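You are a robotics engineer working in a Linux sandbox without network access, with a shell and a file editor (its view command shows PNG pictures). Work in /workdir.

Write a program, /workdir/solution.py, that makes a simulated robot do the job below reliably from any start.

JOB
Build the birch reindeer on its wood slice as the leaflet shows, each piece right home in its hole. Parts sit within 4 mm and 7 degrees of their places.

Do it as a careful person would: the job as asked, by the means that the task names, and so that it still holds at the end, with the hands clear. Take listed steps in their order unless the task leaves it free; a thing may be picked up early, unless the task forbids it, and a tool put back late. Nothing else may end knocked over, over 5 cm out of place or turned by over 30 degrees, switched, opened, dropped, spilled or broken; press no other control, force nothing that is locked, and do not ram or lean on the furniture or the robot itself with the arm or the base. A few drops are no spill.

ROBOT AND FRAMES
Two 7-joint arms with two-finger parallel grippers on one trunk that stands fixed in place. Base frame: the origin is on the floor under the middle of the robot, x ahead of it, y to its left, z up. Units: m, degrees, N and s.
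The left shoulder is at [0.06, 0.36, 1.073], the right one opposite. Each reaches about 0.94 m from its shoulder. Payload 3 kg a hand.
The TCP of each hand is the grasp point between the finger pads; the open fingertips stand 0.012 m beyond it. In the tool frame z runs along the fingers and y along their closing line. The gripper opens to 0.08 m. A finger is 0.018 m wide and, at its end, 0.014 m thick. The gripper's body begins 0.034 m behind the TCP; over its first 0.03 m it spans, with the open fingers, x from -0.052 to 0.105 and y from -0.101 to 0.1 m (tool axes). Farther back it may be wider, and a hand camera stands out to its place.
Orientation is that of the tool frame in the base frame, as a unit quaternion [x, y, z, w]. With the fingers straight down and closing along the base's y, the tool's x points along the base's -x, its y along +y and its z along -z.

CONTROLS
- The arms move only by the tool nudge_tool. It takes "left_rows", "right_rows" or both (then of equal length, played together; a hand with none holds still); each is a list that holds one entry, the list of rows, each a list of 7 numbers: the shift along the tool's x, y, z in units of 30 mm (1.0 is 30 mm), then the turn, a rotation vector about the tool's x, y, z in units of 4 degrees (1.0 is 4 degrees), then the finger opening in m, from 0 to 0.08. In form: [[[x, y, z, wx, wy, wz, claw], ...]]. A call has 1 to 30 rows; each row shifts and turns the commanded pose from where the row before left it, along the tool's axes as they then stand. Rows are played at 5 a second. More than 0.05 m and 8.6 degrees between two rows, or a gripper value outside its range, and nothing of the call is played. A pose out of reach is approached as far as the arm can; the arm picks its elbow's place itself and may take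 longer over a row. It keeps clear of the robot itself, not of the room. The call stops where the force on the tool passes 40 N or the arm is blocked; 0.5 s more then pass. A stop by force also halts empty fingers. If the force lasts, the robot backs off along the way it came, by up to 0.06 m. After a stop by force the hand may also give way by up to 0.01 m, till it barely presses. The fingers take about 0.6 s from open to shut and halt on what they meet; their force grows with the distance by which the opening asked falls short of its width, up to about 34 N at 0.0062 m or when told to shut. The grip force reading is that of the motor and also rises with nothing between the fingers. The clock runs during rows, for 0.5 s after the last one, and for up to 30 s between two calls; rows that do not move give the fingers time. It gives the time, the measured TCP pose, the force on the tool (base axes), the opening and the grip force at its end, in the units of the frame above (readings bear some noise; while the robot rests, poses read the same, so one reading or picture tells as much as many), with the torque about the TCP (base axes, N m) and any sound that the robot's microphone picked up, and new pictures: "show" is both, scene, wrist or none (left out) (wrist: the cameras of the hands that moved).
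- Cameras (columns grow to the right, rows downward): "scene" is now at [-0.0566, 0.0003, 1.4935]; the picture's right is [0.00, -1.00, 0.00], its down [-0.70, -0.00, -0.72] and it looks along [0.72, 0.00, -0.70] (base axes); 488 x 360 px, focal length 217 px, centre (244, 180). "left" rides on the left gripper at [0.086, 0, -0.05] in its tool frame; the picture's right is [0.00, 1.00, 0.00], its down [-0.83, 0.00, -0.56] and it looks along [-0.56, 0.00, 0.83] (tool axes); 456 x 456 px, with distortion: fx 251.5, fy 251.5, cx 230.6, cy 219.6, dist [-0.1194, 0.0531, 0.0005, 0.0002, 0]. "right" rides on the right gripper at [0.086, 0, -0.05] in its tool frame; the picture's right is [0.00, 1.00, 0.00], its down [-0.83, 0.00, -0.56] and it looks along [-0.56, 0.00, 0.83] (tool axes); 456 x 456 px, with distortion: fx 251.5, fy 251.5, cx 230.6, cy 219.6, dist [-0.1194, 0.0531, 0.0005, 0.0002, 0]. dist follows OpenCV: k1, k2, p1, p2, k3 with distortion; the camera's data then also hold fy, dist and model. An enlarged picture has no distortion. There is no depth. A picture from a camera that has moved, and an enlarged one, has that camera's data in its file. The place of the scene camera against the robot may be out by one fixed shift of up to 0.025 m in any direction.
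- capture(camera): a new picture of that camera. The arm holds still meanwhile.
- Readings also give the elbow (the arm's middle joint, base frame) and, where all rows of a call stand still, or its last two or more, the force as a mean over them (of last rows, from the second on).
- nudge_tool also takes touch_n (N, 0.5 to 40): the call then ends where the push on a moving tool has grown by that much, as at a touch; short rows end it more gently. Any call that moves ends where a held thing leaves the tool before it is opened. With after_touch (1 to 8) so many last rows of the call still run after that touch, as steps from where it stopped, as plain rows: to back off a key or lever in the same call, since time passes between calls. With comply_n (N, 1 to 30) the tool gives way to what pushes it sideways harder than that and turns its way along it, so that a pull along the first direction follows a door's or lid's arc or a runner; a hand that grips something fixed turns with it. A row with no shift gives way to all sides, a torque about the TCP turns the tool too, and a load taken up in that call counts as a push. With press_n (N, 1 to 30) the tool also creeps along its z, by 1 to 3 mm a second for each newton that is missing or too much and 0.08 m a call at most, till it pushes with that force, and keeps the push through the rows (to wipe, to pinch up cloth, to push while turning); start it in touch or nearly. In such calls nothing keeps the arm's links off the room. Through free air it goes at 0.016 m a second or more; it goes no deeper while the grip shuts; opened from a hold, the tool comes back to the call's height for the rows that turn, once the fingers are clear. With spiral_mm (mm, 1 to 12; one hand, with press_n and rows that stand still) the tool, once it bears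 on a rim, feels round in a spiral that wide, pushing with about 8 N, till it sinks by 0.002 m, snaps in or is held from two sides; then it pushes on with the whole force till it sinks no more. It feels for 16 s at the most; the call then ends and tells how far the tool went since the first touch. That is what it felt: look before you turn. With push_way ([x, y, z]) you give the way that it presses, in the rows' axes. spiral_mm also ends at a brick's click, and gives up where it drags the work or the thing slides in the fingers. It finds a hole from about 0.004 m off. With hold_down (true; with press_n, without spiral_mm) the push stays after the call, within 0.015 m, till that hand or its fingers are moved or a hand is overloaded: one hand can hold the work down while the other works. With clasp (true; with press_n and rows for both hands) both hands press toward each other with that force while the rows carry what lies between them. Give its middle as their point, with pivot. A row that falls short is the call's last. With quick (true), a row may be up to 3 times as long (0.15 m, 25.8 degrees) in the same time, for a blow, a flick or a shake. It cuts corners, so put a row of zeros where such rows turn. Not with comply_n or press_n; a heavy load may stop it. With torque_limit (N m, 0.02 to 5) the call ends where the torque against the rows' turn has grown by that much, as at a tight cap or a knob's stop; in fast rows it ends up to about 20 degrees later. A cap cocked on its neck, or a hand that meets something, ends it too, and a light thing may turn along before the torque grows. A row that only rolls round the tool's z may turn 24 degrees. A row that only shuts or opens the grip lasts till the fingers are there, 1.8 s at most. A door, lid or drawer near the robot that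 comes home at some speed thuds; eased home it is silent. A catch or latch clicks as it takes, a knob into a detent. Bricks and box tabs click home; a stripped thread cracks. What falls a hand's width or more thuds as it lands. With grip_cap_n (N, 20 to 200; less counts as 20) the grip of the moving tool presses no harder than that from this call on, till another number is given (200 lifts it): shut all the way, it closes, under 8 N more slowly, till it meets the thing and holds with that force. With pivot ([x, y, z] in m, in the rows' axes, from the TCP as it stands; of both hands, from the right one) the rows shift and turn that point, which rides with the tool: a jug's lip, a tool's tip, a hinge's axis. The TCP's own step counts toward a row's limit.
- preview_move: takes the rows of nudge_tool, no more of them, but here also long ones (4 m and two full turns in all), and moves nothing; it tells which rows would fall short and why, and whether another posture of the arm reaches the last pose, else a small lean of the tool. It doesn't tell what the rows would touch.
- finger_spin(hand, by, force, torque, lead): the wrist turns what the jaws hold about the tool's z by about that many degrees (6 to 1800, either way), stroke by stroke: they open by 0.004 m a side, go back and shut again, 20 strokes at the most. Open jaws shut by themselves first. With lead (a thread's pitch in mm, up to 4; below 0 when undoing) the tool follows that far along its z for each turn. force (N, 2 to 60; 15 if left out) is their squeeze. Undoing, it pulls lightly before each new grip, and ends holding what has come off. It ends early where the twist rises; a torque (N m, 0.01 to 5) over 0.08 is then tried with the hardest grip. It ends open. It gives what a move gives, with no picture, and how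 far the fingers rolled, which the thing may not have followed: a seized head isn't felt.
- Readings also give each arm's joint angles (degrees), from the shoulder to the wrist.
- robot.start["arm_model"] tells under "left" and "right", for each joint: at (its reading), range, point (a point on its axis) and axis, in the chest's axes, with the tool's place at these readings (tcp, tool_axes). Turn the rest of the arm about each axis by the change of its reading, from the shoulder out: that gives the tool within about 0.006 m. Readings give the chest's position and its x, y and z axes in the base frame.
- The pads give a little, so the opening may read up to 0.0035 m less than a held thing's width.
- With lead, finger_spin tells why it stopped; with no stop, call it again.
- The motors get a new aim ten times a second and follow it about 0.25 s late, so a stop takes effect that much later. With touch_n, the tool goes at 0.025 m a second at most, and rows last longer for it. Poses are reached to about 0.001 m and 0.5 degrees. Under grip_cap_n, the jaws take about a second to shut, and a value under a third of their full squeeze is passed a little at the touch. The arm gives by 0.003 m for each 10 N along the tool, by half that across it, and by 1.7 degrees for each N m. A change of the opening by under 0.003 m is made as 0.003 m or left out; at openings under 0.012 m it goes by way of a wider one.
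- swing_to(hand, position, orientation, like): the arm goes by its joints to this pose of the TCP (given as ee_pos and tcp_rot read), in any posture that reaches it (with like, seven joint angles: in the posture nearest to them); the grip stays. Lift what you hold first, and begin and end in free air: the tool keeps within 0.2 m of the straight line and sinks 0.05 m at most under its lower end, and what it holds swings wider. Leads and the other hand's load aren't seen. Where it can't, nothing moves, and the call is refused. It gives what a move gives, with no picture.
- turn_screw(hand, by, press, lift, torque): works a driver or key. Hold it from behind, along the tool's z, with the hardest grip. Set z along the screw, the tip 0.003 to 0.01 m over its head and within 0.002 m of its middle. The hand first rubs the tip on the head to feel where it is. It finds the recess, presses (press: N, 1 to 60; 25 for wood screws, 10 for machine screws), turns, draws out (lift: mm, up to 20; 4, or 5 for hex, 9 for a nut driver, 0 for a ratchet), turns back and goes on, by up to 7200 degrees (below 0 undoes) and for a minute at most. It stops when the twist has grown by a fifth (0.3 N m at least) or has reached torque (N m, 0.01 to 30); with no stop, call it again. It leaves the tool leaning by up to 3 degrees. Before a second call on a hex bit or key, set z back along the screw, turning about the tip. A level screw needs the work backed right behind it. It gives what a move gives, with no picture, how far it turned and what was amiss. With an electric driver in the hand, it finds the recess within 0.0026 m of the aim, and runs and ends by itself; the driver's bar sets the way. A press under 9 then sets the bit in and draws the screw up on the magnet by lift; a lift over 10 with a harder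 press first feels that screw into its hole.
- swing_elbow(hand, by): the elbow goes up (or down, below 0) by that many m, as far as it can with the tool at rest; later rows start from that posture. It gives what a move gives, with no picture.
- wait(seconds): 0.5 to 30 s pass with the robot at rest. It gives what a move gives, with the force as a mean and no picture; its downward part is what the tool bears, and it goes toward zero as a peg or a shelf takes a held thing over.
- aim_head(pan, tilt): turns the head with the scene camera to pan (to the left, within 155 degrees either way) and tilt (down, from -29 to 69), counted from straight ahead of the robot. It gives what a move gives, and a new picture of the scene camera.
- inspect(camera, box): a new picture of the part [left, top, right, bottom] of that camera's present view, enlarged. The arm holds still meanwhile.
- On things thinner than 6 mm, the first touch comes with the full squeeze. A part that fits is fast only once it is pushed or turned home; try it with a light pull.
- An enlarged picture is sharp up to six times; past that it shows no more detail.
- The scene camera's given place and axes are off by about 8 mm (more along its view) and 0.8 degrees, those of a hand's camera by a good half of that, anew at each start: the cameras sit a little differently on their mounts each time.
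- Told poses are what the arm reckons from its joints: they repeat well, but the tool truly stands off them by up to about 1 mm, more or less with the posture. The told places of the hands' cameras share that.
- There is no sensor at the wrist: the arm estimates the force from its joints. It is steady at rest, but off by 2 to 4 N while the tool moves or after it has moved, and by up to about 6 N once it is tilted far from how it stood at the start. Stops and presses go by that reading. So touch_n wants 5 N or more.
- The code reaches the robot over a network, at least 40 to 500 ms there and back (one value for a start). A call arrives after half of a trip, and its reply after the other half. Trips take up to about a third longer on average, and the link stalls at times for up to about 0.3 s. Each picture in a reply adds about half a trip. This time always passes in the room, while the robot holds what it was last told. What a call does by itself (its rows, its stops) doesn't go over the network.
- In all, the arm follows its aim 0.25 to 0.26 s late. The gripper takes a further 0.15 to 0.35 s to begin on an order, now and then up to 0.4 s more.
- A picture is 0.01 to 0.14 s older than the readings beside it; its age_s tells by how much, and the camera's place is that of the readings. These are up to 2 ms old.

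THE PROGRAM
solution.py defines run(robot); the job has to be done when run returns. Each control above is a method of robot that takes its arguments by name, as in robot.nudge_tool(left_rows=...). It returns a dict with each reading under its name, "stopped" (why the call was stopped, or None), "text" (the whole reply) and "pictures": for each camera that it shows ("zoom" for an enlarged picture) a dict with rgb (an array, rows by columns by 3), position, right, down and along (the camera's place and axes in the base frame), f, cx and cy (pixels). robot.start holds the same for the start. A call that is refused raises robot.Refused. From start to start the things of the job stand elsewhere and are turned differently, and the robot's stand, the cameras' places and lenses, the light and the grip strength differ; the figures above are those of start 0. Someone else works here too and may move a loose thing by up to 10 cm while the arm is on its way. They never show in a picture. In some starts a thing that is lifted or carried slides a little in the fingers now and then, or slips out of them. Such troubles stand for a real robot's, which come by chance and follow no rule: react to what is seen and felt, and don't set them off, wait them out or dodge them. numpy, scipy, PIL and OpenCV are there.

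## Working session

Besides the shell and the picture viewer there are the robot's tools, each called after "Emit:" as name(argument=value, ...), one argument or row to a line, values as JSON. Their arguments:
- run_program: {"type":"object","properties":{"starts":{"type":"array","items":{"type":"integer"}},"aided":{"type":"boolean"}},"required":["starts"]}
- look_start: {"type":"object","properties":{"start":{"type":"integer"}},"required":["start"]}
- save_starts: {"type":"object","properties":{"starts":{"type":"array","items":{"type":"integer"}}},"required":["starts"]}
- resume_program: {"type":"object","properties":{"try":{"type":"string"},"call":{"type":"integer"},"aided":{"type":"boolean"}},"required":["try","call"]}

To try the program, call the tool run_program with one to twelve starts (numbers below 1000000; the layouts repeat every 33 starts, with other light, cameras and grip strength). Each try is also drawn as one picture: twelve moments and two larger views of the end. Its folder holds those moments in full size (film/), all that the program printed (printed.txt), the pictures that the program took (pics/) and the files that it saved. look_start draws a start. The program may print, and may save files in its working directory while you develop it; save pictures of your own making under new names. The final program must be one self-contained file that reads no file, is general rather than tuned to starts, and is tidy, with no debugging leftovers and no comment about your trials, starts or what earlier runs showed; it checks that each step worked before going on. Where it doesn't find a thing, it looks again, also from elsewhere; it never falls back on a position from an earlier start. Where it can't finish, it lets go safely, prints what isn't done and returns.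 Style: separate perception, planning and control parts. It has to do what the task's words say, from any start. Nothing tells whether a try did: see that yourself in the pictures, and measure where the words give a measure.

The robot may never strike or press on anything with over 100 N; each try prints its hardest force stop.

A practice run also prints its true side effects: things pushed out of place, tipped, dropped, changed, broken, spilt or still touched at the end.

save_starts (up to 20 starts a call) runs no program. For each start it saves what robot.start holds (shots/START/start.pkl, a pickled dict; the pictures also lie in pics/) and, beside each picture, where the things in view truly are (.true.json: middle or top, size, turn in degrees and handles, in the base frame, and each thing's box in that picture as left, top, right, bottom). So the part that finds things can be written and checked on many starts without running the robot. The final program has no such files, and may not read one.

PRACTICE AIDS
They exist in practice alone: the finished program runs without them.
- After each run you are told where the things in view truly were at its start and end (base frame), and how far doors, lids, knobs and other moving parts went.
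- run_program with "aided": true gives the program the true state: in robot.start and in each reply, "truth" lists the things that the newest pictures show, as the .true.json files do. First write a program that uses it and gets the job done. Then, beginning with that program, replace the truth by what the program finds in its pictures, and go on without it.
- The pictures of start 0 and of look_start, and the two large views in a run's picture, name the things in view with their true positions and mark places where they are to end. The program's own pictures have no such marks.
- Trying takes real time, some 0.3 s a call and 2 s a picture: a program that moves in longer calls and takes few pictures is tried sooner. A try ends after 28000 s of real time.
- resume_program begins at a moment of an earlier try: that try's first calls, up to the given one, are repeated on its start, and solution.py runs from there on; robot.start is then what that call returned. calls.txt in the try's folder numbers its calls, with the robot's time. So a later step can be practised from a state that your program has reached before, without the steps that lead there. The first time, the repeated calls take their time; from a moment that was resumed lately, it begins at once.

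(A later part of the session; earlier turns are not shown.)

```bash
cd /workdir && cat src/30_perception* src/35_edges*
```

```text
# ======================================================================================
# Perception
# ======================================================================================

@dataclass(eq=False)
class View:
    """An undistorted picture from a hand's camera, and how that hand stood."""
    image: np.ndarray
    focal: float
    centre: np.ndarray
    tool: np.ndarray
    mount: np.ndarray
    hand_solids: list       # what there is of the robot's hands and their loads

    @property
    def camera(self):
        return self.tool @ self.mount

    @property
    def eye(self):
        return self.camera[:3, 3]

    def project(self, points):
        """Pixels and depths of points."""
        p = apply(inverse(self.camera), points)
        depth = np.maximum(p[..., 2], 1e-3)
        return p[..., :2] / depth[..., None] * self.focal + self.centre, depth

    def inside(self, pixels, margin=0):
        return ((pixels >= margin) & (pixels < np.array(self.image.shape[1::-1]) - 1 - margin)).all(-1)

    def framing(self, point, radius):
        """The focal length and centre of an enlargement that shows so much around a point."""
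        pixel, depth = self.project(point)
        zoom = np.clip(len(self.image) * depth / (2 * radius * self.focal), 1, 6)
        return self.focal * zoom, (self.centre - pixel) * zoom + len(self.image) / 2

    def covered(self, solids, margin):
        """The pixels that show these solids, or lie within a margin of them."""
        mask = np.zeros(self.image.shape[:2], np.uint8)
        for solid in solids:
            pixels, depth = self.project(solid.surface(10 * MM))
            if (depth > 0.01).any():
                cv2.fillConvexPoly(mask, cv2.convexHull(pixels[depth > 0.01].astype(np.int32)), 1)
        return cv2.dilate(mask, np.ones((2 * margin + 1,) * 2, np.uint8)) > 0


# ---------- the whole table, by colour ----------

def colour_shares(image):
    """How far each pixel is of each colour class, judged against the table, which is the bluest thing."""
    logs = np.log(cv2.GaussianBlur(image, (0, 0), 0.7) + 4)
    warmth, redness = logs[..., 0] - logs[..., 2], 0.5 * (logs[..., 0] + logs[..., 2]) - logs[..., 1]
    warmth = warmth - np.median(warmth[warmth < np.percentile(warmth, 5) + 0.2])
    light = logs.mean(-1)
    dip = cv2.morphologyEx(light, cv2.MORPH_BLACKHAT, cv2.getStructuringElement(cv2.MORPH_ELLIPSE, (27, 27)))
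    solid, red, brown = ramp(warmth, 0.16, 0.32), ramp(redness, 0.15, 0.35), ramp(warmth, 0.76, 0.9)
    dark = ramp(dip, 0.2, 0.5) * ramp(warmth, 0.1, 0.25) * (1 - red)
    return np.stack([solid * (1 - brown) * (1 - red), red * solid, dark, solid])


class Template:
    """Points at which a thing in a given rest shows its colour, lacks it, and has dark marks."""

    def __init__(self, kind, rest):
        self.kind, self.rest = kind, rest
        low, high = apply(rest, kind.points).min(0), apply(rest, kind.points).max(0)
        floor = 22 * MM if kind in (LEG, ANTLER) and rest is kind.rests[0] else 2 * MM
        box_low = np.maximum(low - 5 * MM, (-1, -1, floor))
        local = apply(inverse(rest), np.random.default_rng(0).uniform(box_low, high + 5 * MM, (40000, 3)))
        depth = kind.distance(local)
        core = kind.solids[0].distance(local) if kind in (NOSE, TAIL) else depth
        inside, outside = (core < -0.8 * MM) & (core > -4 * MM), (depth > 2 * MM) & (depth < 5 * MM)
        eyes = [apply(inverse(rest) @ turn(Z, a), (400, 0, 900)) for a in range(0, 360, 45)]
        outside &= sum(~hidden(eye, local - unit(eye), kind.solids) for eye in eyes) >= 3
        if kind is COLLAR:
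            radial = np.hypot(local[:, 0], local[:, 1])
            inside, outside = inside & (radial > 10 * MM), outside | ((radial < 4 * MM) & (depth < 0))
        self.inside, self.outside = spread(local[inside], 90), spread(local[outside], 90)
        spots = np.array(kind.spots).reshape(-1, 3) * MM
        self.spots = spots[apply(rest, spots)[:, 2] > high[2] - 8 * MM]
        self.anchor = apply(rest, np.array((11, 0, 27)) * MM if kind is ANTLER else np.zeros(3))
        self.round = kind.spins and abs(rest[2, 2]) > 0.99
        self.half_width = 2.5 * MM if kind is ANTLER else (high - low)[:2].min() / 2


class Survey:
    """What a set of wide views shows of the table."""

    def __init__(self, views, table):
        self.views, self.table = views, table
        self.shares = [colour_shares(v.image) for v in views]
        self.blind = [v.covered(v.hand_solids, 12) for v in views]
        self.random = np.random.default_rng(0)

    def sample(self, points, colour, blind=None):
        """Over the views that show each point: the mean and the least share of a colour, and the least
        share of anything but table. All are nan where no view shows the point."""
        total, count = np.zeros((2,) + points.shape[:-1], np.float32)
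        least, solid = np.ones((2,) + points.shape[:-1], np.float32)
        for view, shares, mask in zip(self.views, self.shares, blind or self.blind):
            pixels, _ = view.project(points)
            seen = view.inside(pixels)
            u, v = (pixels[seen] + 0.5).astype(int).T
            seen[seen] = shown = ~mask[v, u]
            u, v = u[shown], v[shown]
            total[seen] += shares[colour][v, u]
            count[seen] += 1
            least[seen] = np.minimum(least[seen], shares[colour][v, u])
            solid[seen] = np.minimum(solid[seen], shares[NOT_TABLE][v, u])
        return np.where(count > 0, [total / np.maximum(count, 1), least, solid], np.nan)

    def grid(self, spacing, height):
        (x0, x1), (y0, y1) = WORKSPACE
        return np.stack(np.meshgrid(np.arange(x0, x1, spacing), np.arange(y0, y1, spacing), self.table + height,
                                    indexing="ij"), -1)[:, :, 0]

    def score(self, template, poses):
        """How well a thing at each of these poses agrees with the views, from 0 to a little over 1."""
        def at(points):
            return points @ poses[:, :3, :3].transpose(0, 2, 1) + poses[:, None, :3, 3]

        colour = template.kind.colour
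        mean, _, solid = self.sample(at(template.inside), colour)
        inside = np.nan_to_num(mean * (0.4 + 0.6 * solid), nan=0.3).mean(1)
        outside = np.nan_to_num(self.sample(at(template.outside), colour)[1], nan=0.5).mean(1)
        score = inside * (1 - outside)
        if len(template.spots):
            score *= 0.8 + 0.3 * np.nan_to_num(self.sample(at(template.spots), DARK)[0]).mean(1)
        return score

    def seeds(self, template, level):
        """Poses worth a try: the middles of patches of the right colour and breadth, at all headings."""
        spacing = 2 * MM if template.half_width < 16 * MM else 4 * MM
        grid = self.grid(spacing, level + template.anchor[2])
        mean, _, solid = self.sample(grid, template.kind.colour)
        patch = (mean > 0.55) & (solid > 0.3)
        if template.kind is not ANTLER:
            holes, count = ndimage.label(~patch)
            small = ndimage.sum_labels(~patch, holes, np.arange(count + 1)) * spacing ** 2 < 900 * MM ** 2
            patch |= small[holes]
        breadth = ndimage.distance_transform_edt(patch) * spacing
        ridge = breadth >= ndimage.maximum_filter(breadth, 3) - 0.3 * spacing
        places = grid[ridge & (breadth > 0.5 * template.half_width) & (breadth < 1.4 * template.half_width + 5 * MM)]
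        headings = [0] if template.round else range(0, 360, 12)
        poses = np.array([turn(Z, a) @ moved(template.rest, -template.anchor) for a in headings])
        poses = np.repeat(poses[None], len(places), 0)
        poses[..., :3, 3] += places[:, None]
        return poses.reshape(-1, 4, 4)

    def polish(self, template, pose, free):
        """Climbs to the best score near a pose; a free thing may also rise and lean."""
        reach = np.array([3 * MM, 3 * MM, 4 * MM * free, 0.15 * free, 0.15 * free, 0.12 * (not template.round)])
        for scale in (1, 1, 0.7, 0.5, 0.3, 0.2) * (1 + free):
            steps = self.random.normal(size=(40, 6)) * reach * scale
            steps[0] = 0
            poses = nudged(pose, steps)
            scores = self.score(template, poses)
            pose = poses[scores.argmax()]
        return scores.max(), pose

    def candidates(self, template, level=0.0, free=False):
        poses = self.seeds(template, level)
        found = []
        if len(poses):
            scores = self.score(template, poses)
            while len(found) < 2 * template.kind.count + 3 and scores.max() > 0.2:
                best = poses[scores.argmax()]
                found.append((*self.polish(template, best, free), template))
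                near = np.linalg.norm(poses[:, :3, 3] - best[:3, 3], axis=1) < 14 * MM
                scores[near & (poses[:, :3, 0] @ best[:3, 0] > 0.5)] = 0
        return found

    def find(self, wanted, known, foreign):
        """Looks for so many things of each kind, in their usual rests first; they may not overlap known or foreign ones."""
        things, taken = [], cKDTree(foreign[:, :2])

        def missing(kind):
            return wanted[kind] - sum(t.kind is kind for t in things)

        def accept(found, least):
            for score, pose, template in sorted(found, key=lambda f: -f[0]):
                core = apply(pose, template.inside)
                overlap = max([np.mean(t.kind.distance(apply(inverse(t.pose), core)) < 0) for t in known + things] + [0])
                astray = np.mean(taken.query(core[:, :2])[0] < 5 * MM)
                if score > least and missing(template.kind) and overlap < 0.2 and astray < 0.7:
                    things.append(Thing(template.kind, pose))

        usual = [c for kind in wanted if missing(kind) for c in self.candidates(template_of(kind, 0))]
        accept(usual, 0.62)
        fallen = [(score - 0.05, pose, template) for kind in wanted if missing(kind) and kind.grips
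                  for rest in range(len(kind.rests)) for level in (0, 21 * MM)
                  for score, pose, template in self.candidates(template_of(kind, rest), level, True)]
        accept(usual + fallen, 0.3)
        return things

    def clutter(self, things):
        """Points over all else that stands on the table, as high as the views leave room for it.
        What stands at the back are the leaflets, and they lean away."""
        solids = [s for t in things for s in t.solids]
        blind = [mask | v.covered(solids, 5) for v, mask in zip(self.views, self.blind)]
        grid = self.grid(6 * MM, 0)
        standing = ndimage.binary_opening(self.sample(grid + 6 * MM * Z, NOT_TABLE, blind)[1] > 0.4, np.ones((2, 2)))
        depth = np.cumsum(standing & (grid[..., 0] > 0.78), 0) * 6 * MM
        ceiling = np.where(grid[..., 0] > 0.85, 20 * MM + depth / np.tan(np.radians(LEAFLET_LEAN)), TALLEST)
        points = [np.zeros((0, 3))]
        for height in np.arange(0.01, TALLEST, 0.01):
            rim = standing & ~ndimage.binary_erosion(standing)
            under = standing.copy()
            standing &= height < ceiling
            standing[standing] = ~(self.sample(grid[standing] + height * Z, NOT_TABLE, blind)[1] < 0.4)
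            points.append(grid[rim | (under & ~standing)] + height * Z)
        return np.concatenate(points + [grid[standing][::3] + TALLEST * Z])


@functools.cache
def template_of(kind, rest):
    return Template(kind, kind.rests[rest])


# ---------- one thing, by its edges ----------

@dataclass
class Leeway:
    """How far a thing may be from its expected pose: along and about three axes, in mm and degrees."""
    shifts: tuple
    turns: tuple
    axes: np.ndarray = field(default_factory=lambda: np.eye(3))

    @property
    def sigma(self):
        return np.r_[np.array(self.shifts) * MM, np.radians(self.turns)]

    def about(self, pose):
        return Leeway(self.shifts, self.turns, pose[:3, :3])


UNTUNED_LEEWAY = Leeway((6, 6, 5), (0.8, 0.8, 4))
STANDING_LEEWAY = Leeway((5, 5, 0.7), (0.8, 0.8, 6))
FALLEN_LEEWAY = Leeway((5, 5, 2.5), (7, 7, 8))
GUIDE_LEEWAY = Leeway((3, 3, 0.4), (0.25, 0.25, 3))
WOBBLE_LEEWAY = Leeway((2.5, 2.5, 1.5), (3, 2, 4))              # of the head on its neck, in its own axes
LOAD_LEEWAY = Leeway((3, 0.4, 3), (0.8, 5, 1.2))                # in the tool's axes
SLID_LEEWAY = Leeway((7, 0.4, 7), (1.5, 14, 2))
PASSING_LEEWAY = Leeway((1.5, 1.2, 1.5), (0.6, 2, 0.8))
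SEATED_LEEWAY = Leeway((1.5, 1.5, 4), (1.2, 1.2, 4))            # in the seat's axes
ARMS_LEEWAY = Leeway((1.5, 1.5, 1.5), (0.25, 0.25, 0.25))       # between what the two arms reckon


@dataclass
class Sighting:
    pose: np.ndarray
    support: float          # the share of its visible edges that the pictures bear out
    samples: int            # how many edge samples were visible


class EdgeFinder:
    """Compares the edges of known shapes with one view."""

    def __init__(self, view, blockers):
        self.view = view
        self.blockers = [s.grown(0.7 * MM) for s in view.hand_solids + blockers]

    def image(self):
        return cv2.GaussianBlur(self.view.image, (0, 0), 0.7)

    def visible_edge(self, kind, pose):
        edge = placed_edge(pose, kind.outline(pose, self.view.eye))
        pixels, _ = self.view.project(edge[:, 0])
        ends, _ = self.view.project(edge[:, 0] + 0.1 * MM * unit(edge[:, 1]))
        length, inside = np.linalg.norm(ends - pixels, axis=1), self.view.inside(pixels, 4)
        return edge[inside & (length > 0.15 * length[inside].max(initial=0))
                    & ~hidden(self.view.eye, edge[:, 0], self.blockers, 0)]

    def in_picture(self, edge):
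        """Pixels, pixel sizes and normals of edge samples; a normal points away from the dark side."""
        pixels, depth = self.view.project(edge[:, 0])
        normal = unit(self.view.project(edge[:, 0] + 0.1 * MM * edge[:, 1])[0] - pixels)[:, ::-1] * [1, -1]
        darker = self.view.project(edge[:, 0] + 0.1 * MM * edge[:, 2])[0] - pixels
        return pixels, depth / self.view.focal, normal * np.where((normal * darker).sum(1) > 0, -1, 1)[:, None]

    def slopes(self, edge, pivot, axes):
        """How far each edge sample moves across itself as the thing shifts, and turns about the pivot."""
        pixels, _, normal = self.in_picture(edge)
        rays = (pixels - self.view.centre) / self.view.focal
        across = np.c_[normal, -(normal * rays).sum(1)] @ self.view.camera[:3, :3].T
        return np.c_[across @ axes, np.cross(edge[:, 0] - pivot, across) @ axes]

    def nearest_edges(self, pixels, normal, signed, reach):
        """For each sample, the offset along its normal to the likeliest edge, and that edge's strength."""
        stride = max(1.0, reach / 12)
        steps = np.arange(-int(reach / stride) - 5, int(reach / stride) + 6) * stride
        profile = 0
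        for side in (-2.0, 0.0, 2.0):
            at = pixels[:, None] + steps[:, None] * normal[:, None] + side * (normal[:, ::-1] * [1, -1])[:, None]
            profile = profile + cv2.remap(self.image, at.astype(np.float32), None, cv2.INTER_LINEAR,
                                          borderMode=cv2.BORDER_REPLICATE) / 3
        slope = ndimage.gaussian_filter1d(profile, 1.2, axis=1, order=1)
        relative = slope / (ndimage.uniform_filter1d(profile, 9, axis=1) + 8)
        light = relative.mean(-1)
        tint = np.linalg.norm(relative - light[..., None], axis=-1)
        strength = np.where(signed[:, None], np.maximum(light, 0), np.hypot(light, 2.5 * tint))
        peak = (strength >= ndimage.maximum_filter1d(strength, 3, axis=1)) & (np.abs(steps) <= reach)
        merit = np.sqrt(np.minimum(strength, 0.25)) * np.exp(-0.5 * (steps / (0.8 * reach)) ** 2) * peak
        best, rows = np.clip(merit.argmax(1), 3, len(steps) - 4), np.arange(len(pixels))
        near = best[:, None] + np.arange(-3, 4)
        rise = (slope[rows[:, None], near] * unit(slope[rows, best])[:, None]).sum(-1)
        rise = np.maximum(rise - 0.55 * rise.max(1, keepdims=True), 0) + 1e-9
        return (rise * steps[near]).sum(1) / rise.sum(1), strength[rows, best] * (merit.max(1) > 0)

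    def matches(self, kind, pose, axes, reach):
        """A row for each visible edge sample: its slopes, the way to its match, how clear that is, the pixel size."""
        edge = self.visible_edge(kind, pose)
        if not len(edge):
            return np.zeros((0, 9))
        pixels, size, normal = self.in_picture(edge)
        offset, strength = self.nearest_edges(pixels, normal, edge[:, 2].any(1), max(4.0, reach / size.mean()))
        return np.c_[self.slopes(edge, pose[:3, 3], axes), offset * size, ramp(strength, 0.008, 0.03), size]

    def rater(self, kind, guess):
        """A function that tells, for poses near the guess, how well each edge sample lies on a strong edge."""
        edge = spread(self.visible_edge(kind, guess), 130)
        if not len(edge):
            return lambda poses: np.zeros((len(poses), 0))
        _, size, normal = self.in_picture(edge)
        blur = max(1.0, 0.6 * MM / size.mean())
        logs = np.log(cv2.GaussianBlur(self.image, (0, 0), blur) + 8)
        logs = 2.5 * logs - 1.5 * logs.mean(-1, keepdims=True)
        dv, du = np.gradient(logs * blur, axis=(0, 1))
        tensor = np.stack([(du * du).mean(-1), 2 * (du * dv).mean(-1), (dv * dv).mean(-1)], -1)
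        form = np.c_[normal[:, 0] ** 2, normal[:, 0] * normal[:, 1], normal[:, 1] ** 2]
        local = apply(inverse(guess), edge[:, 0])

        def rate(poses):
            pixels, _ = self.view.project(local @ poses[:, :3, :3].transpose(0, 2, 1) + poses[:, None, :3, 3])
            u, v = np.clip(pixels + 0.5, 0, np.array(self.image.shape[1::-1]) - 1).astype(int).transpose(2, 0, 1)
            there = tensor[v, u]
            across, whole = (there * form).sum(-1), there[..., 0] + there[..., 2]
            return np.maximum(2 * across / (whole + 1e-9) - 1, 0) ** 2 * np.sqrt(whole / (whole + 0.07 ** 2))

        return rate


def fit(finders, kind, pose, guess, leeway):
    """Pulls a pose onto the nearest edges of the views, held back by the guess and its leeway."""
    axes, sigma = leeway.axes, leeway.sigma
    for reach in np.array((1.6, 1.1, 0.7, 0.5, 0.5)) * MM:
        rows = np.concatenate([finder.matches(kind, pose, axes, reach) for finder in finders])
        slopes, (wanted, found, size) = rows[:, :6], rows[:, 6:].T
        turned = Rotation.from_matrix(pose[:3, :3] @ guess[:3, :3].T).as_rotvec()
        strayed = np.r_[(pose[:3, 3] - guess[:3, 3]) @ axes, turned @ axes]
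        scale, step = np.maximum(reach / 3.5, 0.6 * size), np.zeros(6)
        for _ in range(5):
            weight = found / (1 + ((wanted - slopes @ step) / scale) ** 2) ** 1.5 / edge_noise(size) ** 2
            step = np.linalg.solve(slopes.T @ (weight[:, None] * slopes) + np.diag(sigma ** -2),
                                   slopes.T @ (weight * wanted) - strayed / sigma ** 2)
        pose = nudged(pose, step[None], axes)[0]
    miss = np.abs(wanted - slopes @ step) / np.maximum(0.25 * MM, size)
    return Sighting(pose, np.sum(found * (1 - ramp(miss, 0.7, 1.3))) / (len(rows) + 4), len(rows))


def edge_noise(pixel_size):
    return np.hypot(0.3 * MM, 0.6 * pixel_size)


def likely_poses(finders, kind, guess, leeway, count):
    """A few distinct poses within the leeway whose edges lie on strong edges of the views."""
    raters = [finder.rater(kind, guess) for finder in finders]
    random, sigma = np.random.default_rng(0), leeway.sigma

    def ranked(steps):
        rates = np.concatenate([rate(nudged(guess, steps, leeway.axes)) for rate in raters], 1)
        return steps[np.argsort(0.004 * ((steps / sigma) ** 2).sum(1) - rates.sum(1) / max(1, rates.shape[1]))]

    steps = random.normal(size=(2500, 6)) * sigma
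    fine = np.minimum(sigma, np.r_[[1.2 * MM] * 3, [1.5 * MM / kind.size] * 3])
    for scale in (1.0, 0.5):
        steps = ranked(steps)[:60]
        steps = np.concatenate([steps, np.repeat(steps, 12, 0) + random.normal(size=(720, 6)) * fine * scale])
    chosen = []
    for pose in nudged(guess, ranked(steps), leeway.axes):
        if len(chosen) < count and all(kind.apart(pose, other) > 2.5 * MM for other in chosen):
            chosen.append(pose)
    return chosen


def measure(finders, kind, guess, leeway):
    """The best sighting of a thing of this kind near the guess."""
    starts = [guess] + likely_poses(finders, kind, guess, leeway, 3)
    sightings = [fit(finders, kind, start, guess, leeway) for start in starts]
    return max(sightings, key=lambda s: s.support - 0.004 * kind.apart(s.pose, guess) / MM)


def look_alikes(thing):
    """The thing's pose, and that of the same thing turned end for end, which wide views may mistake for it."""
    if thing.kind.spins:
        return [thing.pose]
    middle = 17 if thing.kind is ANTLER else 0
    return [thing.pose, thing.pose @ at_mm(middle) @ turn(Z, 180) @ at_mm(-middle)]


def uncertainty(finders, thing, leeway, point):
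    """How far off a point of a thing would be at the most, if it were measured in these views."""
    knowledge = np.diag(leeway.sigma ** -2)
    for finder in finders:
        edge = finder.visible_edge(thing.kind, thing.pose)
        slopes = finder.slopes(edge, point, leeway.axes) / edge_noise(finder.in_picture(edge)[1])[:, None]
        knowledge += slopes.T @ slopes / 16
    variance = np.linalg.inv(knowledge)
    return np.sqrt(np.trace(variance[:3, :3]) + np.trace(variance[3:, 3:]) * (15 * MM) ** 2)


def calibrate(views, sightings):
    """The camera's mount and the slice's pose that best explain where each view saw the slice, and the misfit."""
    marks = np.array(SLICE.spots + [(0, 60, 0), (0, -60, 0)]) * MM
    seen = [apply(inverse(view.camera), apply(sighting.pose, marks)) for view, sighting in zip(views, sightings)]
    level = frame(turn(Z, heading(sightings[0].pose[:3, 0]))[:3, :3], sightings[0].pose[:3, 3])

    def unpack(x):
        return twisted(CAMERA_MOUNT, x[:6]), twisted(level, np.r_[x[6:9], 0, 0, x[9]])

    def errors(x):
        mount, pose = unpack(x)
        expected = [apply(inverse(view.tool @ mount), apply(pose, marks)) for view in views]
        misses = [e[:, :2] - s[:, :2] / s[:, 2:] * e[:, 2:] for e, s in zip(expected, seen)]
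        return np.r_[np.ravel(misses) / (0.3 * MM), x[:3] / (5 * MM), x[3:6] / np.radians(0.6)]

    solution = least_squares(errors, np.zeros(10), x_scale=MM, loss="soft_l1")
    return *unpack(solution.x), 0.3 * MM * np.sqrt(np.mean(solution.fun[:-6] ** 2))
```

```bash
cd /workdir && cat src/40_planning*
```

```text
# ======================================================================================
# Planning
# ======================================================================================

APPROACH = 60 * MM          # a hand comes to a part, and leaves it, straight along its fingers from this far
SHORT_OF_HOME = 1.0 * MM    # where a part is let go
ARM_RADIUS = 0.06
ATTITUDES = np.array([turn(apply(turn(Z, towards), X), lean) @ turn(Z, spin) @ DOWN
                      for lean in range(0, 81, 20) for towards in range(0, 360 if lean else 1, 30)
                      for spin in range(0, 360, 30)])


class Arm:
    """Kinematics of one arm, from the robot's own description of it. Joint angles are in radians here."""

    def __init__(self, model, chest):
        self.zero = np.radians(model["at"])
        self.limits = np.radians(model["range"]).T
        self.points = apply(chest, model["point"])
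        self.axes = unit(np.array(model["axis"]) @ chest[:3, :3].T)
        self.tool = chest @ frame(Rotation.from_matrix(np.array(model["tool_axes"]).T).as_matrix(), model["tcp"])
        self.shoulder = self.points[0]

    def forward(self, q):
        """Tool poses, joint points and joint axes for rows of joint angles."""
        poses = np.tile(np.eye(4), (len(q), 1, 1))
        rotation, position = poses[:, :3, :3].copy(), np.zeros((len(q), 3))
        points, axes = np.zeros((2, len(q), 7, 3))
        for j, (point, axis) in enumerate(zip(self.points, self.axes)):
            points[:, j], axes[:, j] = rotation @ point + position, rotation @ axis
            angle, k = (q[:, j] - self.zero[j])[:, None, None], np.cross(np.eye(3), axis)
            rotation = rotation @ (np.eye(3) + np.sin(angle) * k + (1 - np.cos(angle)) * (k @ k))
            position = points[:, j] - rotation @ point
        poses[:, :3, :3], poses[:, :3, 3] = rotation, position
        return poses @ self.tool, points, axes

    def solve(self, goals, seed=None):
        """Elbow-up joint angles for tool poses, and how strained each posture is: inf where there is none."""
        goals = np.asarray(goals)
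        reach = goals[:, :3, 3] - 0.207 * goals[:, :3, 2] - self.shoulder
        q = np.tile(np.radians([0, 30, 0, 95, 0, 55, -45]), (len(goals), 1))
        q[:, 0] = np.arctan2(reach[:, 1], reach[:, 0]) * np.sign(self.axes[0, 2])
        q = q if seed is None else np.broadcast_to(seed, q.shape).copy()
        low, high = self.limits.copy()
        low[[3, 5, 6]], high[6] = (np.radians(42), np.radians(-20), -np.inf), np.inf
        miss, busy = np.ones(len(goals)), np.flatnonzero(np.linalg.norm(reach, axis=1) < 0.81)
        for k in range(30):
            if len(busy):
                step, miss[busy] = self.improve(goals[busy], q[busy], 0.5 if k < 8 else 0.0)
                q[busy] = np.clip(q[busy] + step, low, high)
                busy = busy[(miss[busy] > 0.2 * MM) | (k < 8)]
        middle = self.limits[:, 6].mean()
        q[:, 6] = (q[:, 6] - middle + np.pi) % (2 * np.pi) - np.pi + middle
        _, _, _, elbow, roll, bend, spin = np.degrees(q).T
        spare = np.degrees(self.limits[1, 6] - middle) - np.abs(spin - np.degrees(middle))
        strain = (2 * ramp(elbow, 70, 42) ** 2 + 2 * ramp(elbow, 140, 170) + 0.5 * (roll / 90) ** 2
                  + ramp(bend, 20, -20) ** 2 * 1.5 + 2 * ramp(spare, 45, 12) ** 2)
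        return q, np.where((miss < 1 * MM) & (spare > 12) & (np.abs(roll) < 150), strain, np.inf)

    def improve(self, goals, q, ease):
        """A step towards the goals that also eases the rolls of upper arm and forearm, and the miss before it."""
        poses, points, axes = self.forward(q)
        turning = Rotation.from_matrix(goals[:, :3, :3] @ poses[:, :3, :3].transpose(0, 2, 1)).as_rotvec()
        error = np.concatenate([goals[:, :3, 3] - poses[:, :3, 3], 0.2 * turning], 1)
        slopes = np.concatenate([np.cross(axes, poses[:, None, :3, 3] - points), 0.2 * axes], 2)
        drift = -ease * q * [0, 0, 1, 0, 0.15, 0, 0]
        wanted = error[..., None] - slopes.transpose(0, 2, 1) @ drift[..., None]
        step = drift + (slopes @ np.linalg.solve(slopes.transpose(0, 2, 1) @ slopes + 1e-4 * np.eye(6), wanted))[..., 0]
        return step / np.maximum(1, np.abs(step).max(1, keepdims=True) / 0.5), np.linalg.norm(error, axis=1)

    def spines(self, q):
        """For rows of joint angles, points along the middle of forearm and wrist, and of the bulge on their inner side."""
        _, points, axes = self.forward(q)
        elbow, wrist, hand = points[:, 3], points[:, 4], points[:, 6]
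        forearm = [wrist + f * (elbow - wrist) for f in np.linspace(0, 1, 7)]
        bulge = [point - 0.065 * np.sign(self.shoulder[1]) * axes[:, 5] for point in forearm[:3]]
        return np.stack(forearm + bulge + [(wrist + hand) / 2], 1)


@dataclass(eq=False)
class Hand:
    """What is known of one hand at present."""
    name: str
    arm: Arm
    lens: tuple                     # its camera's focal length, centre and picture width
    mount: np.ndarray
    tool: np.ndarray = None
    joints: np.ndarray = None
    opening: float = FULLY_OPEN
    load: Thing = None              # what it holds, in the tool frame
    origin: Thing = None            # how that stood before it was taken up

    @property
    def held(self):
        return self.load.at(self.tool)

    @property
    def grip(self):
        return Grip(inverse(self.load.pose), round(self.opening + 2 * MM, 3))

    @property
    def hulls(self):
        return gripper_hulls(round(self.opening, 3)) + ([Hull(self.load.solids, 8 * MM)] if self.load else [])

    def solids(self, tool):
        return [s.at(tool) for s in finger_solids(self.opening) + PALM + CAMERA_HOUSING[:1]]

    def surface(self, tool, joints):
        """Points all over the hand, its load and the forearm."""
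        shell = ball(ARM_RADIUS / MM).surface(35 * MM)
        return np.concatenate([apply(tool, hull.points) for hull in self.hulls]
                              + [shell + point for point in self.arm.spines(joints[None])[0]])

    def outlook(self, tool):
        """The view that its camera would have, without a picture."""
        focal, centre, width = self.lens
        return View(np.empty((width, width, 0)), focal, centre, tool, self.mount, self.solids(tool)[:-1])


@dataclass
class World:
    """What is known of the table at present."""
    left: Hand
    right: Hand
    table: float = TABLE_GUESS
    slice: Thing = None
    built: dict = field(default_factory=dict)       # the things in their seats
    loose: list = field(default_factory=list)
    clutter: np.ndarray = field(default_factory=lambda: np.zeros((0, 3)))
    foreign: np.ndarray = field(default_factory=lambda: np.zeros((0, 3)))      # clutter known not to be of the kit

    @property
    def hands(self):
        return self.left, self.right

    def other(self, hand):
        return self.right if hand is self.left else self.left

    @property
    def reindeer(self):
        return ([self.slice] if self.slice else []) + list(self.built.values())

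    def things(self, without=()):
        return [t for t in self.reindeer + self.loose if t not in without]

    def blockers(self, without=()):
        """All that may stand in a camera's way, but for the hands."""
        top = box((0, -2000, -50), (2000, 2000, 0)).at(shift(z=self.table))
        return [top] + [s for t in self.things(without) for s in t.solids]

    def riding_on(self, thing):
        """A built thing, and all that moves with it."""
        if thing.kind is HEAD:
            return [thing] + [t for seat, t in self.built.items() if seat.parent is HEAD]
        return [thing] + [t for t in self.reindeer if t is not thing and thing.kind in (SLICE, BODY)]

    def bears(self, seat):
        """Whether what carries a seat is there."""
        return all(any(t.kind is kind for t in self.reindeer) for kind in (seat.parent, *seat.guides) if kind is not seat.kind)

    def move_together(self, things, pose):
        """Moves things as one, so that the first has this pose."""
        change = pose @ inverse(things[0].pose)
        for thing in things:
            thing.pose = change @ thing.pose

    def place_of(self, seat):
        parent = next(t for t in self.reindeer if t.kind is seat.parent)
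        return Thing(seat.kind, parent.pose @ seat.pose)

    def settled_in(self, seat):
        """Where a part is expected once it has been let go in its seat."""
        return Thing(seat.kind, self.place_of(seat).pose @ seat.sag)

    def guides(self, seat):
        return [t for t in self.reindeer if t.kind in seat.guides]


class Space:
    """The room that the hands have to move in."""

    def __init__(self, world, without=(), extra=()):
        self.table = world.table
        self.points = np.concatenate([world.clutter, *[t.points for t in world.things(without)], *extra])
        self.tree = cKDTree(self.points)

    def room(self, hulls, tool, spine, enough):
        """How clear a hand and its forearm are of the table, and of all else."""
        lowest = min((hull.points @ tool[2, :3]).min() for hull in hulls) + tool[2, 3]
        arm = self.tree.query(spine, distance_upper_bound=ARM_RADIUS + enough)[0].min() - ARM_RADIUS
        return (min(lowest, spine[:, 2].min() - ARM_RADIUS) - self.table,
                min(arm, room_around(hulls, (self.points - tool[:3, 3]) @ tool[:3, :3], enough)))

    def around(self, point):
        """The same, for hands that stay close to a point; quicker to ask."""
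        part = copy.copy(self)
        part.points = self.points[np.linalg.norm(self.points - point, axis=1) < 0.3]
        return part


def space_of(world, hand, without=()):
    """The room that one hand has while the other stays where it is."""
    other = world.other(hand)
    return Space(world, without, [other.surface(other.tool, other.joints)])


def tightness(room, ample):
    return 4 * max(0.0, 1 - room / ample) ** 3 if room > 0.7 * MM else np.inf


# ---------- routes ----------

def raised(hand, tool, joints, level):
    """The tool lifted till all that it carries is above a level, and drawn in if the arm needs that."""
    lowest = min(apply(tool, hull.points)[:, 2].min() for hull in hand.hulls)
    inward = unit((hand.arm.shoulder - tool[:3, 3]) * (1, 1, 0))
    poses = [moved(tool, max(0.0, level - lowest) * Z + pull * inward) for pull in (0, 0.02, 0.05, 0.09)]
    q, strain = hand.arm.solve(poses, joints)
    first = np.argmax(np.isfinite(strain))
    return poses[first], q[first]


def plan_route(world, hand, goal, stride, floor):
    """Poses that lead a hand to a goal: up, across by its joints, and down, as low over a floor as there is room."""
    arm, hulls, space = hand.arm, hand.hulls, space_of(world, hand)
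    (goal_joints,), (strain,) = arm.solve([goal])
    if not np.isfinite(strain):
        raise NoRoute(f"the {hand.name} hand cannot reach where it has to go")

    def least_room(poses, q):
        return min(min(space.room(hulls, pose, spine, 30 * MM)) for pose, spine in zip(poses, arm.spines(q)))

    def upright_room(end, top, joints):
        """The room on the straight way between an end of the route and the way across, and at that end."""
        poses = [end] + line(end, top, 15 * MM)
        q, _ = arm.solve(poses, joints)
        return least_room(poses, q), least_room(poses[:1], q[:1])

    @functools.cache
    def route(level):
        (a, qa), (b, qb) = raised(hand, hand.tool, hand.joints, level), raised(hand, goal, goal_joints, level)
        q = np.linspace(qa, qb, 200)
        poses, across, last = arm.forward(q)[0], [], a
        for k in range(len(q) - 1):
            distance, angle = gap(last, poses[k + 1])
            if distance > stride or angle > 7.5:
                across.append(k)
                last = poses[k]
        return (line(hand.tool, a, stride) + list(poses[across]) + line(last, b, stride) + line(b, goal, stride),
                least_room(poses[across + [0, -1]], q[across + [0, -1]]),
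                [upright_room(hand.tool, a, hand.joints), upright_room(goal, b, goal_joints)])

    levels = ([0.0] if gap(hand.tool, goal)[0] < 0.1 else []) + list(world.table + np.arange(floor, 0.42, 0.04))
    for wide, narrow in ((25 * MM, 8 * MM), (10 * MM, 2 * MM)):
        for level in levels:
            poses, room, ends = route(level)
            if room >= wide and all(least >= min(narrow, at_end - 1 * MM) for least, at_end in ends):
                return poses
    raise NoRoute(f"there is no free way for the {hand.name} hand")


# ---------- where to take and to put a part ----------

@dataclass
class Stand:
    """A tool pose for one grip on a part at a given place."""
    cost: float
    tool: np.ndarray = None


def plan_stands(space, hand, part, grips, seated=False):
    """For each grip, the best tool pose to take a loose part, or to let a part go in its seat."""
    kind, arm, space = part.kind, hand.arm, space.around(part.position)
    way = part.pose[:3, 2] if seated else Z
    pose, ample = (moved(part.pose, SHORT_OF_HOME * way), 5 * MM) if seated else (part.pose, 14 * MM)
    tools = np.array([pose @ kind.symmetries @ grip.pose for grip in grips]).reshape(-1, 4, 4)
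    q, strain = np.zeros((len(tools), 7)), np.where(tools[:, 2, 2] < 0.2, 0.0, np.inf)
    lift = shift(*way * (kind.entry + 20 * MM))
    for step, poses in enumerate((tools, tools @ shift(z=-APPROACH), lift @ tools)):
        open_ = np.isfinite(strain)
        q[open_], more = arm.solve(poses[open_], q[open_] if step else None)
        strain[open_] = np.maximum(strain[open_], more + 0.4 * (1 + poses[open_, 2, 2]))
        spines = spines if step else arm.spines(q)
    stands = []
    for grip, members in zip(grips, np.arange(len(tools)).reshape(len(grips), -1)):
        best = Stand(np.inf)
        for k in members[np.argsort(strain[members])]:
            if strain[k] >= best.cost - 0.05:
                break
            cost, worst = strain[k], np.array([ample, ample])
            for offset in (0 * Z, -0.015 * tools[k, :3, 2], -0.04 * tools[k, :3, 2], 0.015 * way, lift[:3, 3]):
                if cost < best.cost:
                    room = space.room(gripper_hulls(grip.opening), moved(tools[k], offset), spines[k] + offset, ample)
                    worst = np.minimum(worst, room)
                    cost = strain[k] + tightness(worst[0], 6 * MM) + tightness(worst[1], ample)
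            if cost < best.cost:
                best = Stand(cost, tools[k])
        stands.append(best)
    return stands


def costs(stands):
    return np.array([stand.cost for stand in stands])


@dataclass
class Transfer:
    """How a part gets into the hand that will put it in: by passing it on, or by way of a stop on the table."""
    cost: float
    hand: Hand = None
    grip: Grip = None
    tool: np.ndarray = None
    passes: list = field(default_factory=list)      # the grips of the hands that take it over, in turn
    stopover: np.ndarray = None


def plan_transfer(world, part, place):
    """The cheapest way to bring a loose part to its place."""
    kind, space = part.kind, Space(world, [part])
    grips = usable_grips(kind)
    dislike = np.array([grip.cost for grip in grips])
    picks = {hand: plan_stands(space, hand, part, grips) for hand in world.hands}
    puts = {hand: costs(plan_stands(space, hand, place, grips, True)) for hand in world.hands}

    def cheapest(onward):
        """The best transfer, given for each hand what it costs to go on from each grip."""
        totals = {hand: costs(picks[hand]) + dislike + onward[hand] for hand in world.hands}
        hand = min(totals, key=lambda h: totals[h].min())
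        k = totals[hand].argmin()
        return k, Transfer(totals[hand][k], hand, grips[k], picks[hand][k].tool)

    _, best = cheapest(puts)
    if best.cost > 6 and not kind.spins:
        onward, choices = puts, []
        for _ in range(2):
            options = {hand: 5 + passing_costs(kind) + dislike + onward[world.other(hand)] for hand in world.hands}
            onward = {hand: options[hand].min(1) for hand in world.hands}
            choices.insert(0, {hand: options[hand].argmin(1) for hand in world.hands})
            k, transfer = cheapest(onward)
            giver = transfer.hand
            for choice in choices:
                k, giver = choice[giver][k], world.other(giver)
                transfer.passes.append(grips[k])
            best = min(best, transfer, key=lambda t: t.cost)
    if best.cost > 7 and kind not in (LEG, ANTLER):
        for spot in free_spots(world, space, kind, kind.rests[0])[:6]:
            there = {hand: costs(plan_stands(space, hand, spot, grips)) for hand in world.hands}
            rest = min((there[hand] + dislike + puts[hand]).min() for hand in world.hands)
            _, transfer = cheapest({hand: 4 + there[hand] + rest for hand in world.hands})
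            transfer.stopover = spot.pose
            best = min(best, transfer, key=lambda t: t.cost)
    return best


def plan_fetch(world, seat):
    """The loose part that is easiest to bring to a seat, and how."""
    plans = [(part, plan_transfer(world, part, world.place_of(seat))) for part in world.loose if part.kind is seat.kind]
    return min(plans, key=lambda plan: plan[1].cost, default=(None, Transfer(np.inf)))


def plan_facing(world):
    """The slice's holes let the reindeer face either way: the slice's pose for the way that is easier to build."""
    def effort(pose):
        trial, total = replace(world, slice=Thing(SLICE, pose), built={}, loose=list(world.loose)), 0.0
        for seat in SEATS:
            if seat.kind is not LEG:
                part, transfer = plan_fetch(trial, seat)
                trial.loose = [t for t in trial.loose if t is not part and t.kind is not LEG]
                total += min(transfer.cost, 50)
            trial.built[seat] = trial.place_of(seat)
        return total

    return min(world.slice.pose, world.slice.pose @ turn(Z, 180), key=effort)


def plan_put_down(world, hand):
    """The pose in which a hand can leave what it holds: back where it was, or else on a free spot of the table."""
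    kind, space = hand.load.kind, space_of(world, hand)
    rests = kind.rests[kind in (LEG, ANTLER):]
    for spot in itertools.chain([hand.origin], (spot for rest in rests for spot in free_spots(world, space, kind, rest))):
        if plan_stands(space, hand, spot, [hand.grip])[0].cost < 6:
            return spot.pose
    raise Trouble(f"there is no place to put the {kind.name} down")


def free_spots(world, space, kind, rest):
    """Places on the table where a part can be put down, roomy ones within easy reach of both arms first."""
    rest = moved(rest, -apply(rest, kind.points)[:, 2].min() * Z)
    middle = np.mean([t.position for t in world.things()], 0)
    marks, spots = spread(kind.points, 60), []
    for x, y in itertools.product(np.arange(0.6, 0.8, 0.025), middle[1] + np.arange(-0.25, 0.25, 0.025)):
        for yaw in range(0, 360 if abs(rest[2, 2]) < 0.99 or not kind.spins else 1, 45):
            pose = shift(x, y, world.table) @ turn(Z, yaw) @ rest
            room = space.tree.query(apply(pose, marks), distance_upper_bound=45 * MM)[0].min()
            if room > 15 * MM:
                spots.append((np.hypot(x - 0.55, y) - 6 * min(room, 45 * MM), pose))
    chosen = []
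    for _, pose in sorted(spots, key=lambda s: s[0]):
        if len(chosen) < 24 and all(gap(pose, c.pose)[0] > 0.05 or gap(pose, c.pose)[1] > 60 for c in chosen):
            chosen.append(Thing(kind, pose))
    return chosen


def plan_meeting(world, giver, grip):
    """A pose for the giving hand in free air, at which the other can take its load by a grip."""
    taker, space = world.other(giver), Space(world)
    relative = giver.load.pose @ grip.pose
    places = [shift(x, y, world.table + z) for x in (0.5, 0.6) for y in (-0.08, 0.08) for z in (0.22, 0.32)]
    tools = np.concatenate([place @ ATTITUDES for place in places])
    tools = tools[(tools @ relative)[:, 2, 2] < 0.2]
    (q, strain), (their_q, their_strain) = giver.arm.solve(tools), taker.arm.solve(tools @ relative)
    strain = strain + their_strain + 3 * (tools[:, 2, 3] - world.table)
    for k in np.argsort(strain)[:np.isfinite(strain).sum()]:
        own, theirs = giver.arm.spines(q[[k]])[0], taker.arm.spines(their_q[[k]])[0]
        apart = np.linalg.norm(own[:, None] - theirs, axis=-1).min()
        if (apart > 3 * ARM_RADIUS and min(space.room(giver.hulls, tools[k], own, 0.05)) > 0.04
                and min(space.room(taker.hulls, tools[k] @ relative, theirs, 0.05)) > 0.04):
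            return tools[k]
    raise Trouble(f"the hands cannot meet to pass the {giver.load.kind.name}")


# ---------- where to look from ----------

def plan_outlooks(world, hand, target, distances, room, spins=1, lowest=10):
    """Free tool poses from which a hand's camera looks at a point, with their costs: the easiest for each
    direction of view, so many degrees above the level at least, and each of so many ranges of the camera's roll."""
    sights = [CAMERA_MOUNT[:3, 3] + d * apply(turn(Y, -angle), Z) for d in distances for angle in (12, 30, 48)]
    tools = np.concatenate([shift(*target) @ ATTITUDES @ shift(*-sight) for sight in sights])
    tools = tools[tools[:, 2, 3] > world.table + 0.11]
    q, cost = hand.arm.solve(tools)
    outward = (tools @ CAMERA_MOUNT)[:, :3, 3] - target
    distance = np.linalg.norm(outward, axis=1)
    cost += 5 * distance + 0.7 * (1 + tools[:, 2, 2])
    slope, bearing = np.arcsin(outward[:, 2] / distance), np.arctan2(outward[:, 1], outward[:, 0])
    roll = np.arctan2(tools[:, 1, 0], tools[:, 0, 0]) % (2 * np.pi)
    bins = np.c_[slope // 0.35, bearing * np.cos(slope // 0.35 * 0.35) // 0.45, roll * spins // (2 * np.pi)]
    space, hulls, found, tries = space_of(world, hand), hand.hulls, {}, collections.Counter()
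    for k in np.argsort(cost)[:np.isfinite(cost).sum()]:
        key = tuple(bins[k])
        if key not in found and tries[key] < 5 and slope[k] > np.radians(lowest):
            tries[key] += 1
            if min(space.room(hulls, tools[k], hand.arm.spines(q[[k]])[0], room)) >= room:
                found[key] = Stand(cost[k], tools[k])
    return list(found.values())


def survey_stations(world, hand):
    """Tool poses from which a hand's camera looks down on its half of the table, from near and from far."""
    stations = {"left": [(0.60, 0.44, 0, 12), (0.60, 0.24, 0, 12), (0.80, 0.44, -150, 16), (0.80, 0.24, 180, 16),
                         (0.80, 0.05, 180, 22)],
                "right": [(0.60, -0.33, 0, 12), (0.60, -0.14, 0, 12), (0.59, 0.04, 0, 8), (0.80, -0.14, 180, 16),
                          (0.80, -0.33, 150, 16)]}
    return [shift(x, y, world.table + 0.39) @ turn(Z, yaw) @ turn(Y, lean) @ DOWN @ shift(*-CAMERA_MOUNT[:3, 3])
            for x, y, yaw, lean in stations[hand.name]]


def parking(world, hand):
    return shift(0.5, 1.4 * hand.arm.shoulder[1], world.table + 0.32) @ DOWN


def varied(stands, count):
    """So many tool poses, easy ones, that are turned as differently as can be."""
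    chosen = [min(stands, key=lambda s: s.cost).tool] if stands else []
    while len(chosen) < min(count, len(stands)):
        chosen.append(max(stands, key=lambda s: min(gap(s.tool, c)[1] for c in chosen) - 12 * s.cost).tool)
    return chosen


def plan_review(world, hand):
    """Two tool poses from which a hand's camera sees the reindeer's parts best between them."""
    middle, parts = joined(world.reindeer).points.mean(0), world.reindeer[-7:]
    middle[2] = (world.table + max(t.points[:, 2].max() for t in parts)) / 2
    stands = plan_outlooks(world, hand, middle, (0.3, 0.36), 50 * MM, lowest=25)
    chosen = []

    def doubt(stand):
        views = [hand.outlook(s.tool) for s in chosen + [stand]]
        return 0.3 * stand.cost + np.mean([uncertainty([EdgeFinder(v, world.blockers([t])) for v in views], t,
                                                       STANDING_LEEWAY if t.kind is SLICE else SEATED_LEEWAY.about(t.pose),
                                                       t.position) for t in parts]) / (0.2 * MM)

    while len(chosen) < min(2, len(stands)):
        chosen.append(min((s for s in stands if not any(s is c for c in chosen)), key=doubt))
    return [stand.tool for stand in chosen]


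def plan_peek(world, hand, seat, gate):
    """A tool pose a little before the gate of a seat, from which its own camera sees best where the seat is."""
    place, guides = world.place_of(seat), world.guides(seat)
    way, guide, blockers = place.pose[:3, 2], joined(guides), world.blockers(guides)
    sideways = gate[:3, 1]
    offsets = [back * MM * way + side * MM * sideways + ahead * MM * np.cross(way, sideways) for back in (14, 30)
               for side, ahead in ((0, 0), (25, 0), (-25, 0), (55, 0), (-55, 0), (0, 25), (0, -25))]
    space, hulls, best = space_of(world, hand), hand.hulls, Stand(np.inf, moved(gate, offsets[0]))
    q, strain = hand.arm.solve([moved(gate, offset) for offset in offsets])
    for offset, spine, cost in zip(offsets, hand.arm.spines(q), strain):
        tool, over = moved(gate, offset), moved(gate, (offset @ way) * way)
        room = min(min(space.room(hulls, pose, spine, 12 * MM)) for pose in line(over, tool, 10 * MM))
        finder = EdgeFinder(hand.outlook(tool), blockers + hand.load.at(tool).solids)
        doubt = uncertainty([finder], guide, GUIDE_LEEWAY, place.mouth)
        cost = 0.3 * cost + tightness(room - 2 * MM, 10 * MM) + doubt / (0.2 * MM) + np.linalg.norm(offset) / (40 * MM)
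        if cost < best.cost:
            best = Stand(cost, tool)
    return best.tool


def plan_witness(world, holder, guides):
    """Poses from which the other hand's camera adds to what the holder sees of its load, the best first."""
    witness, held, guide = world.other(holder), holder.held, joined(guides)
    own = EdgeFinder(holder.outlook(holder.tool), world.blockers())
    in_the_way, stands = holder.solids(holder.tool), plan_outlooks(world, witness, held.tip, (0.2, 0.27, 0.36), 60 * MM)
    for stand in stands:
        view = witness.outlook(stand.tool)
        view.focal, view.centre = view.framing(held.tip, 60 * MM)
        doubt = uncertainty([own, EdgeFinder(view, world.blockers() + in_the_way)], held,
                            LOAD_LEEWAY.about(holder.tool), held.tip)
        finder = EdgeFinder(view, world.blockers(guides) + in_the_way + held.solids)
        stand.cost = 0.4 * stand.cost + (doubt + 0.25 * uncertainty([finder], guide, ARMS_LEEWAY, held.tip)) / (0.15 * MM)
    return [stand.tool for stand in sorted(stands, key=lambda s: s.cost)]
```

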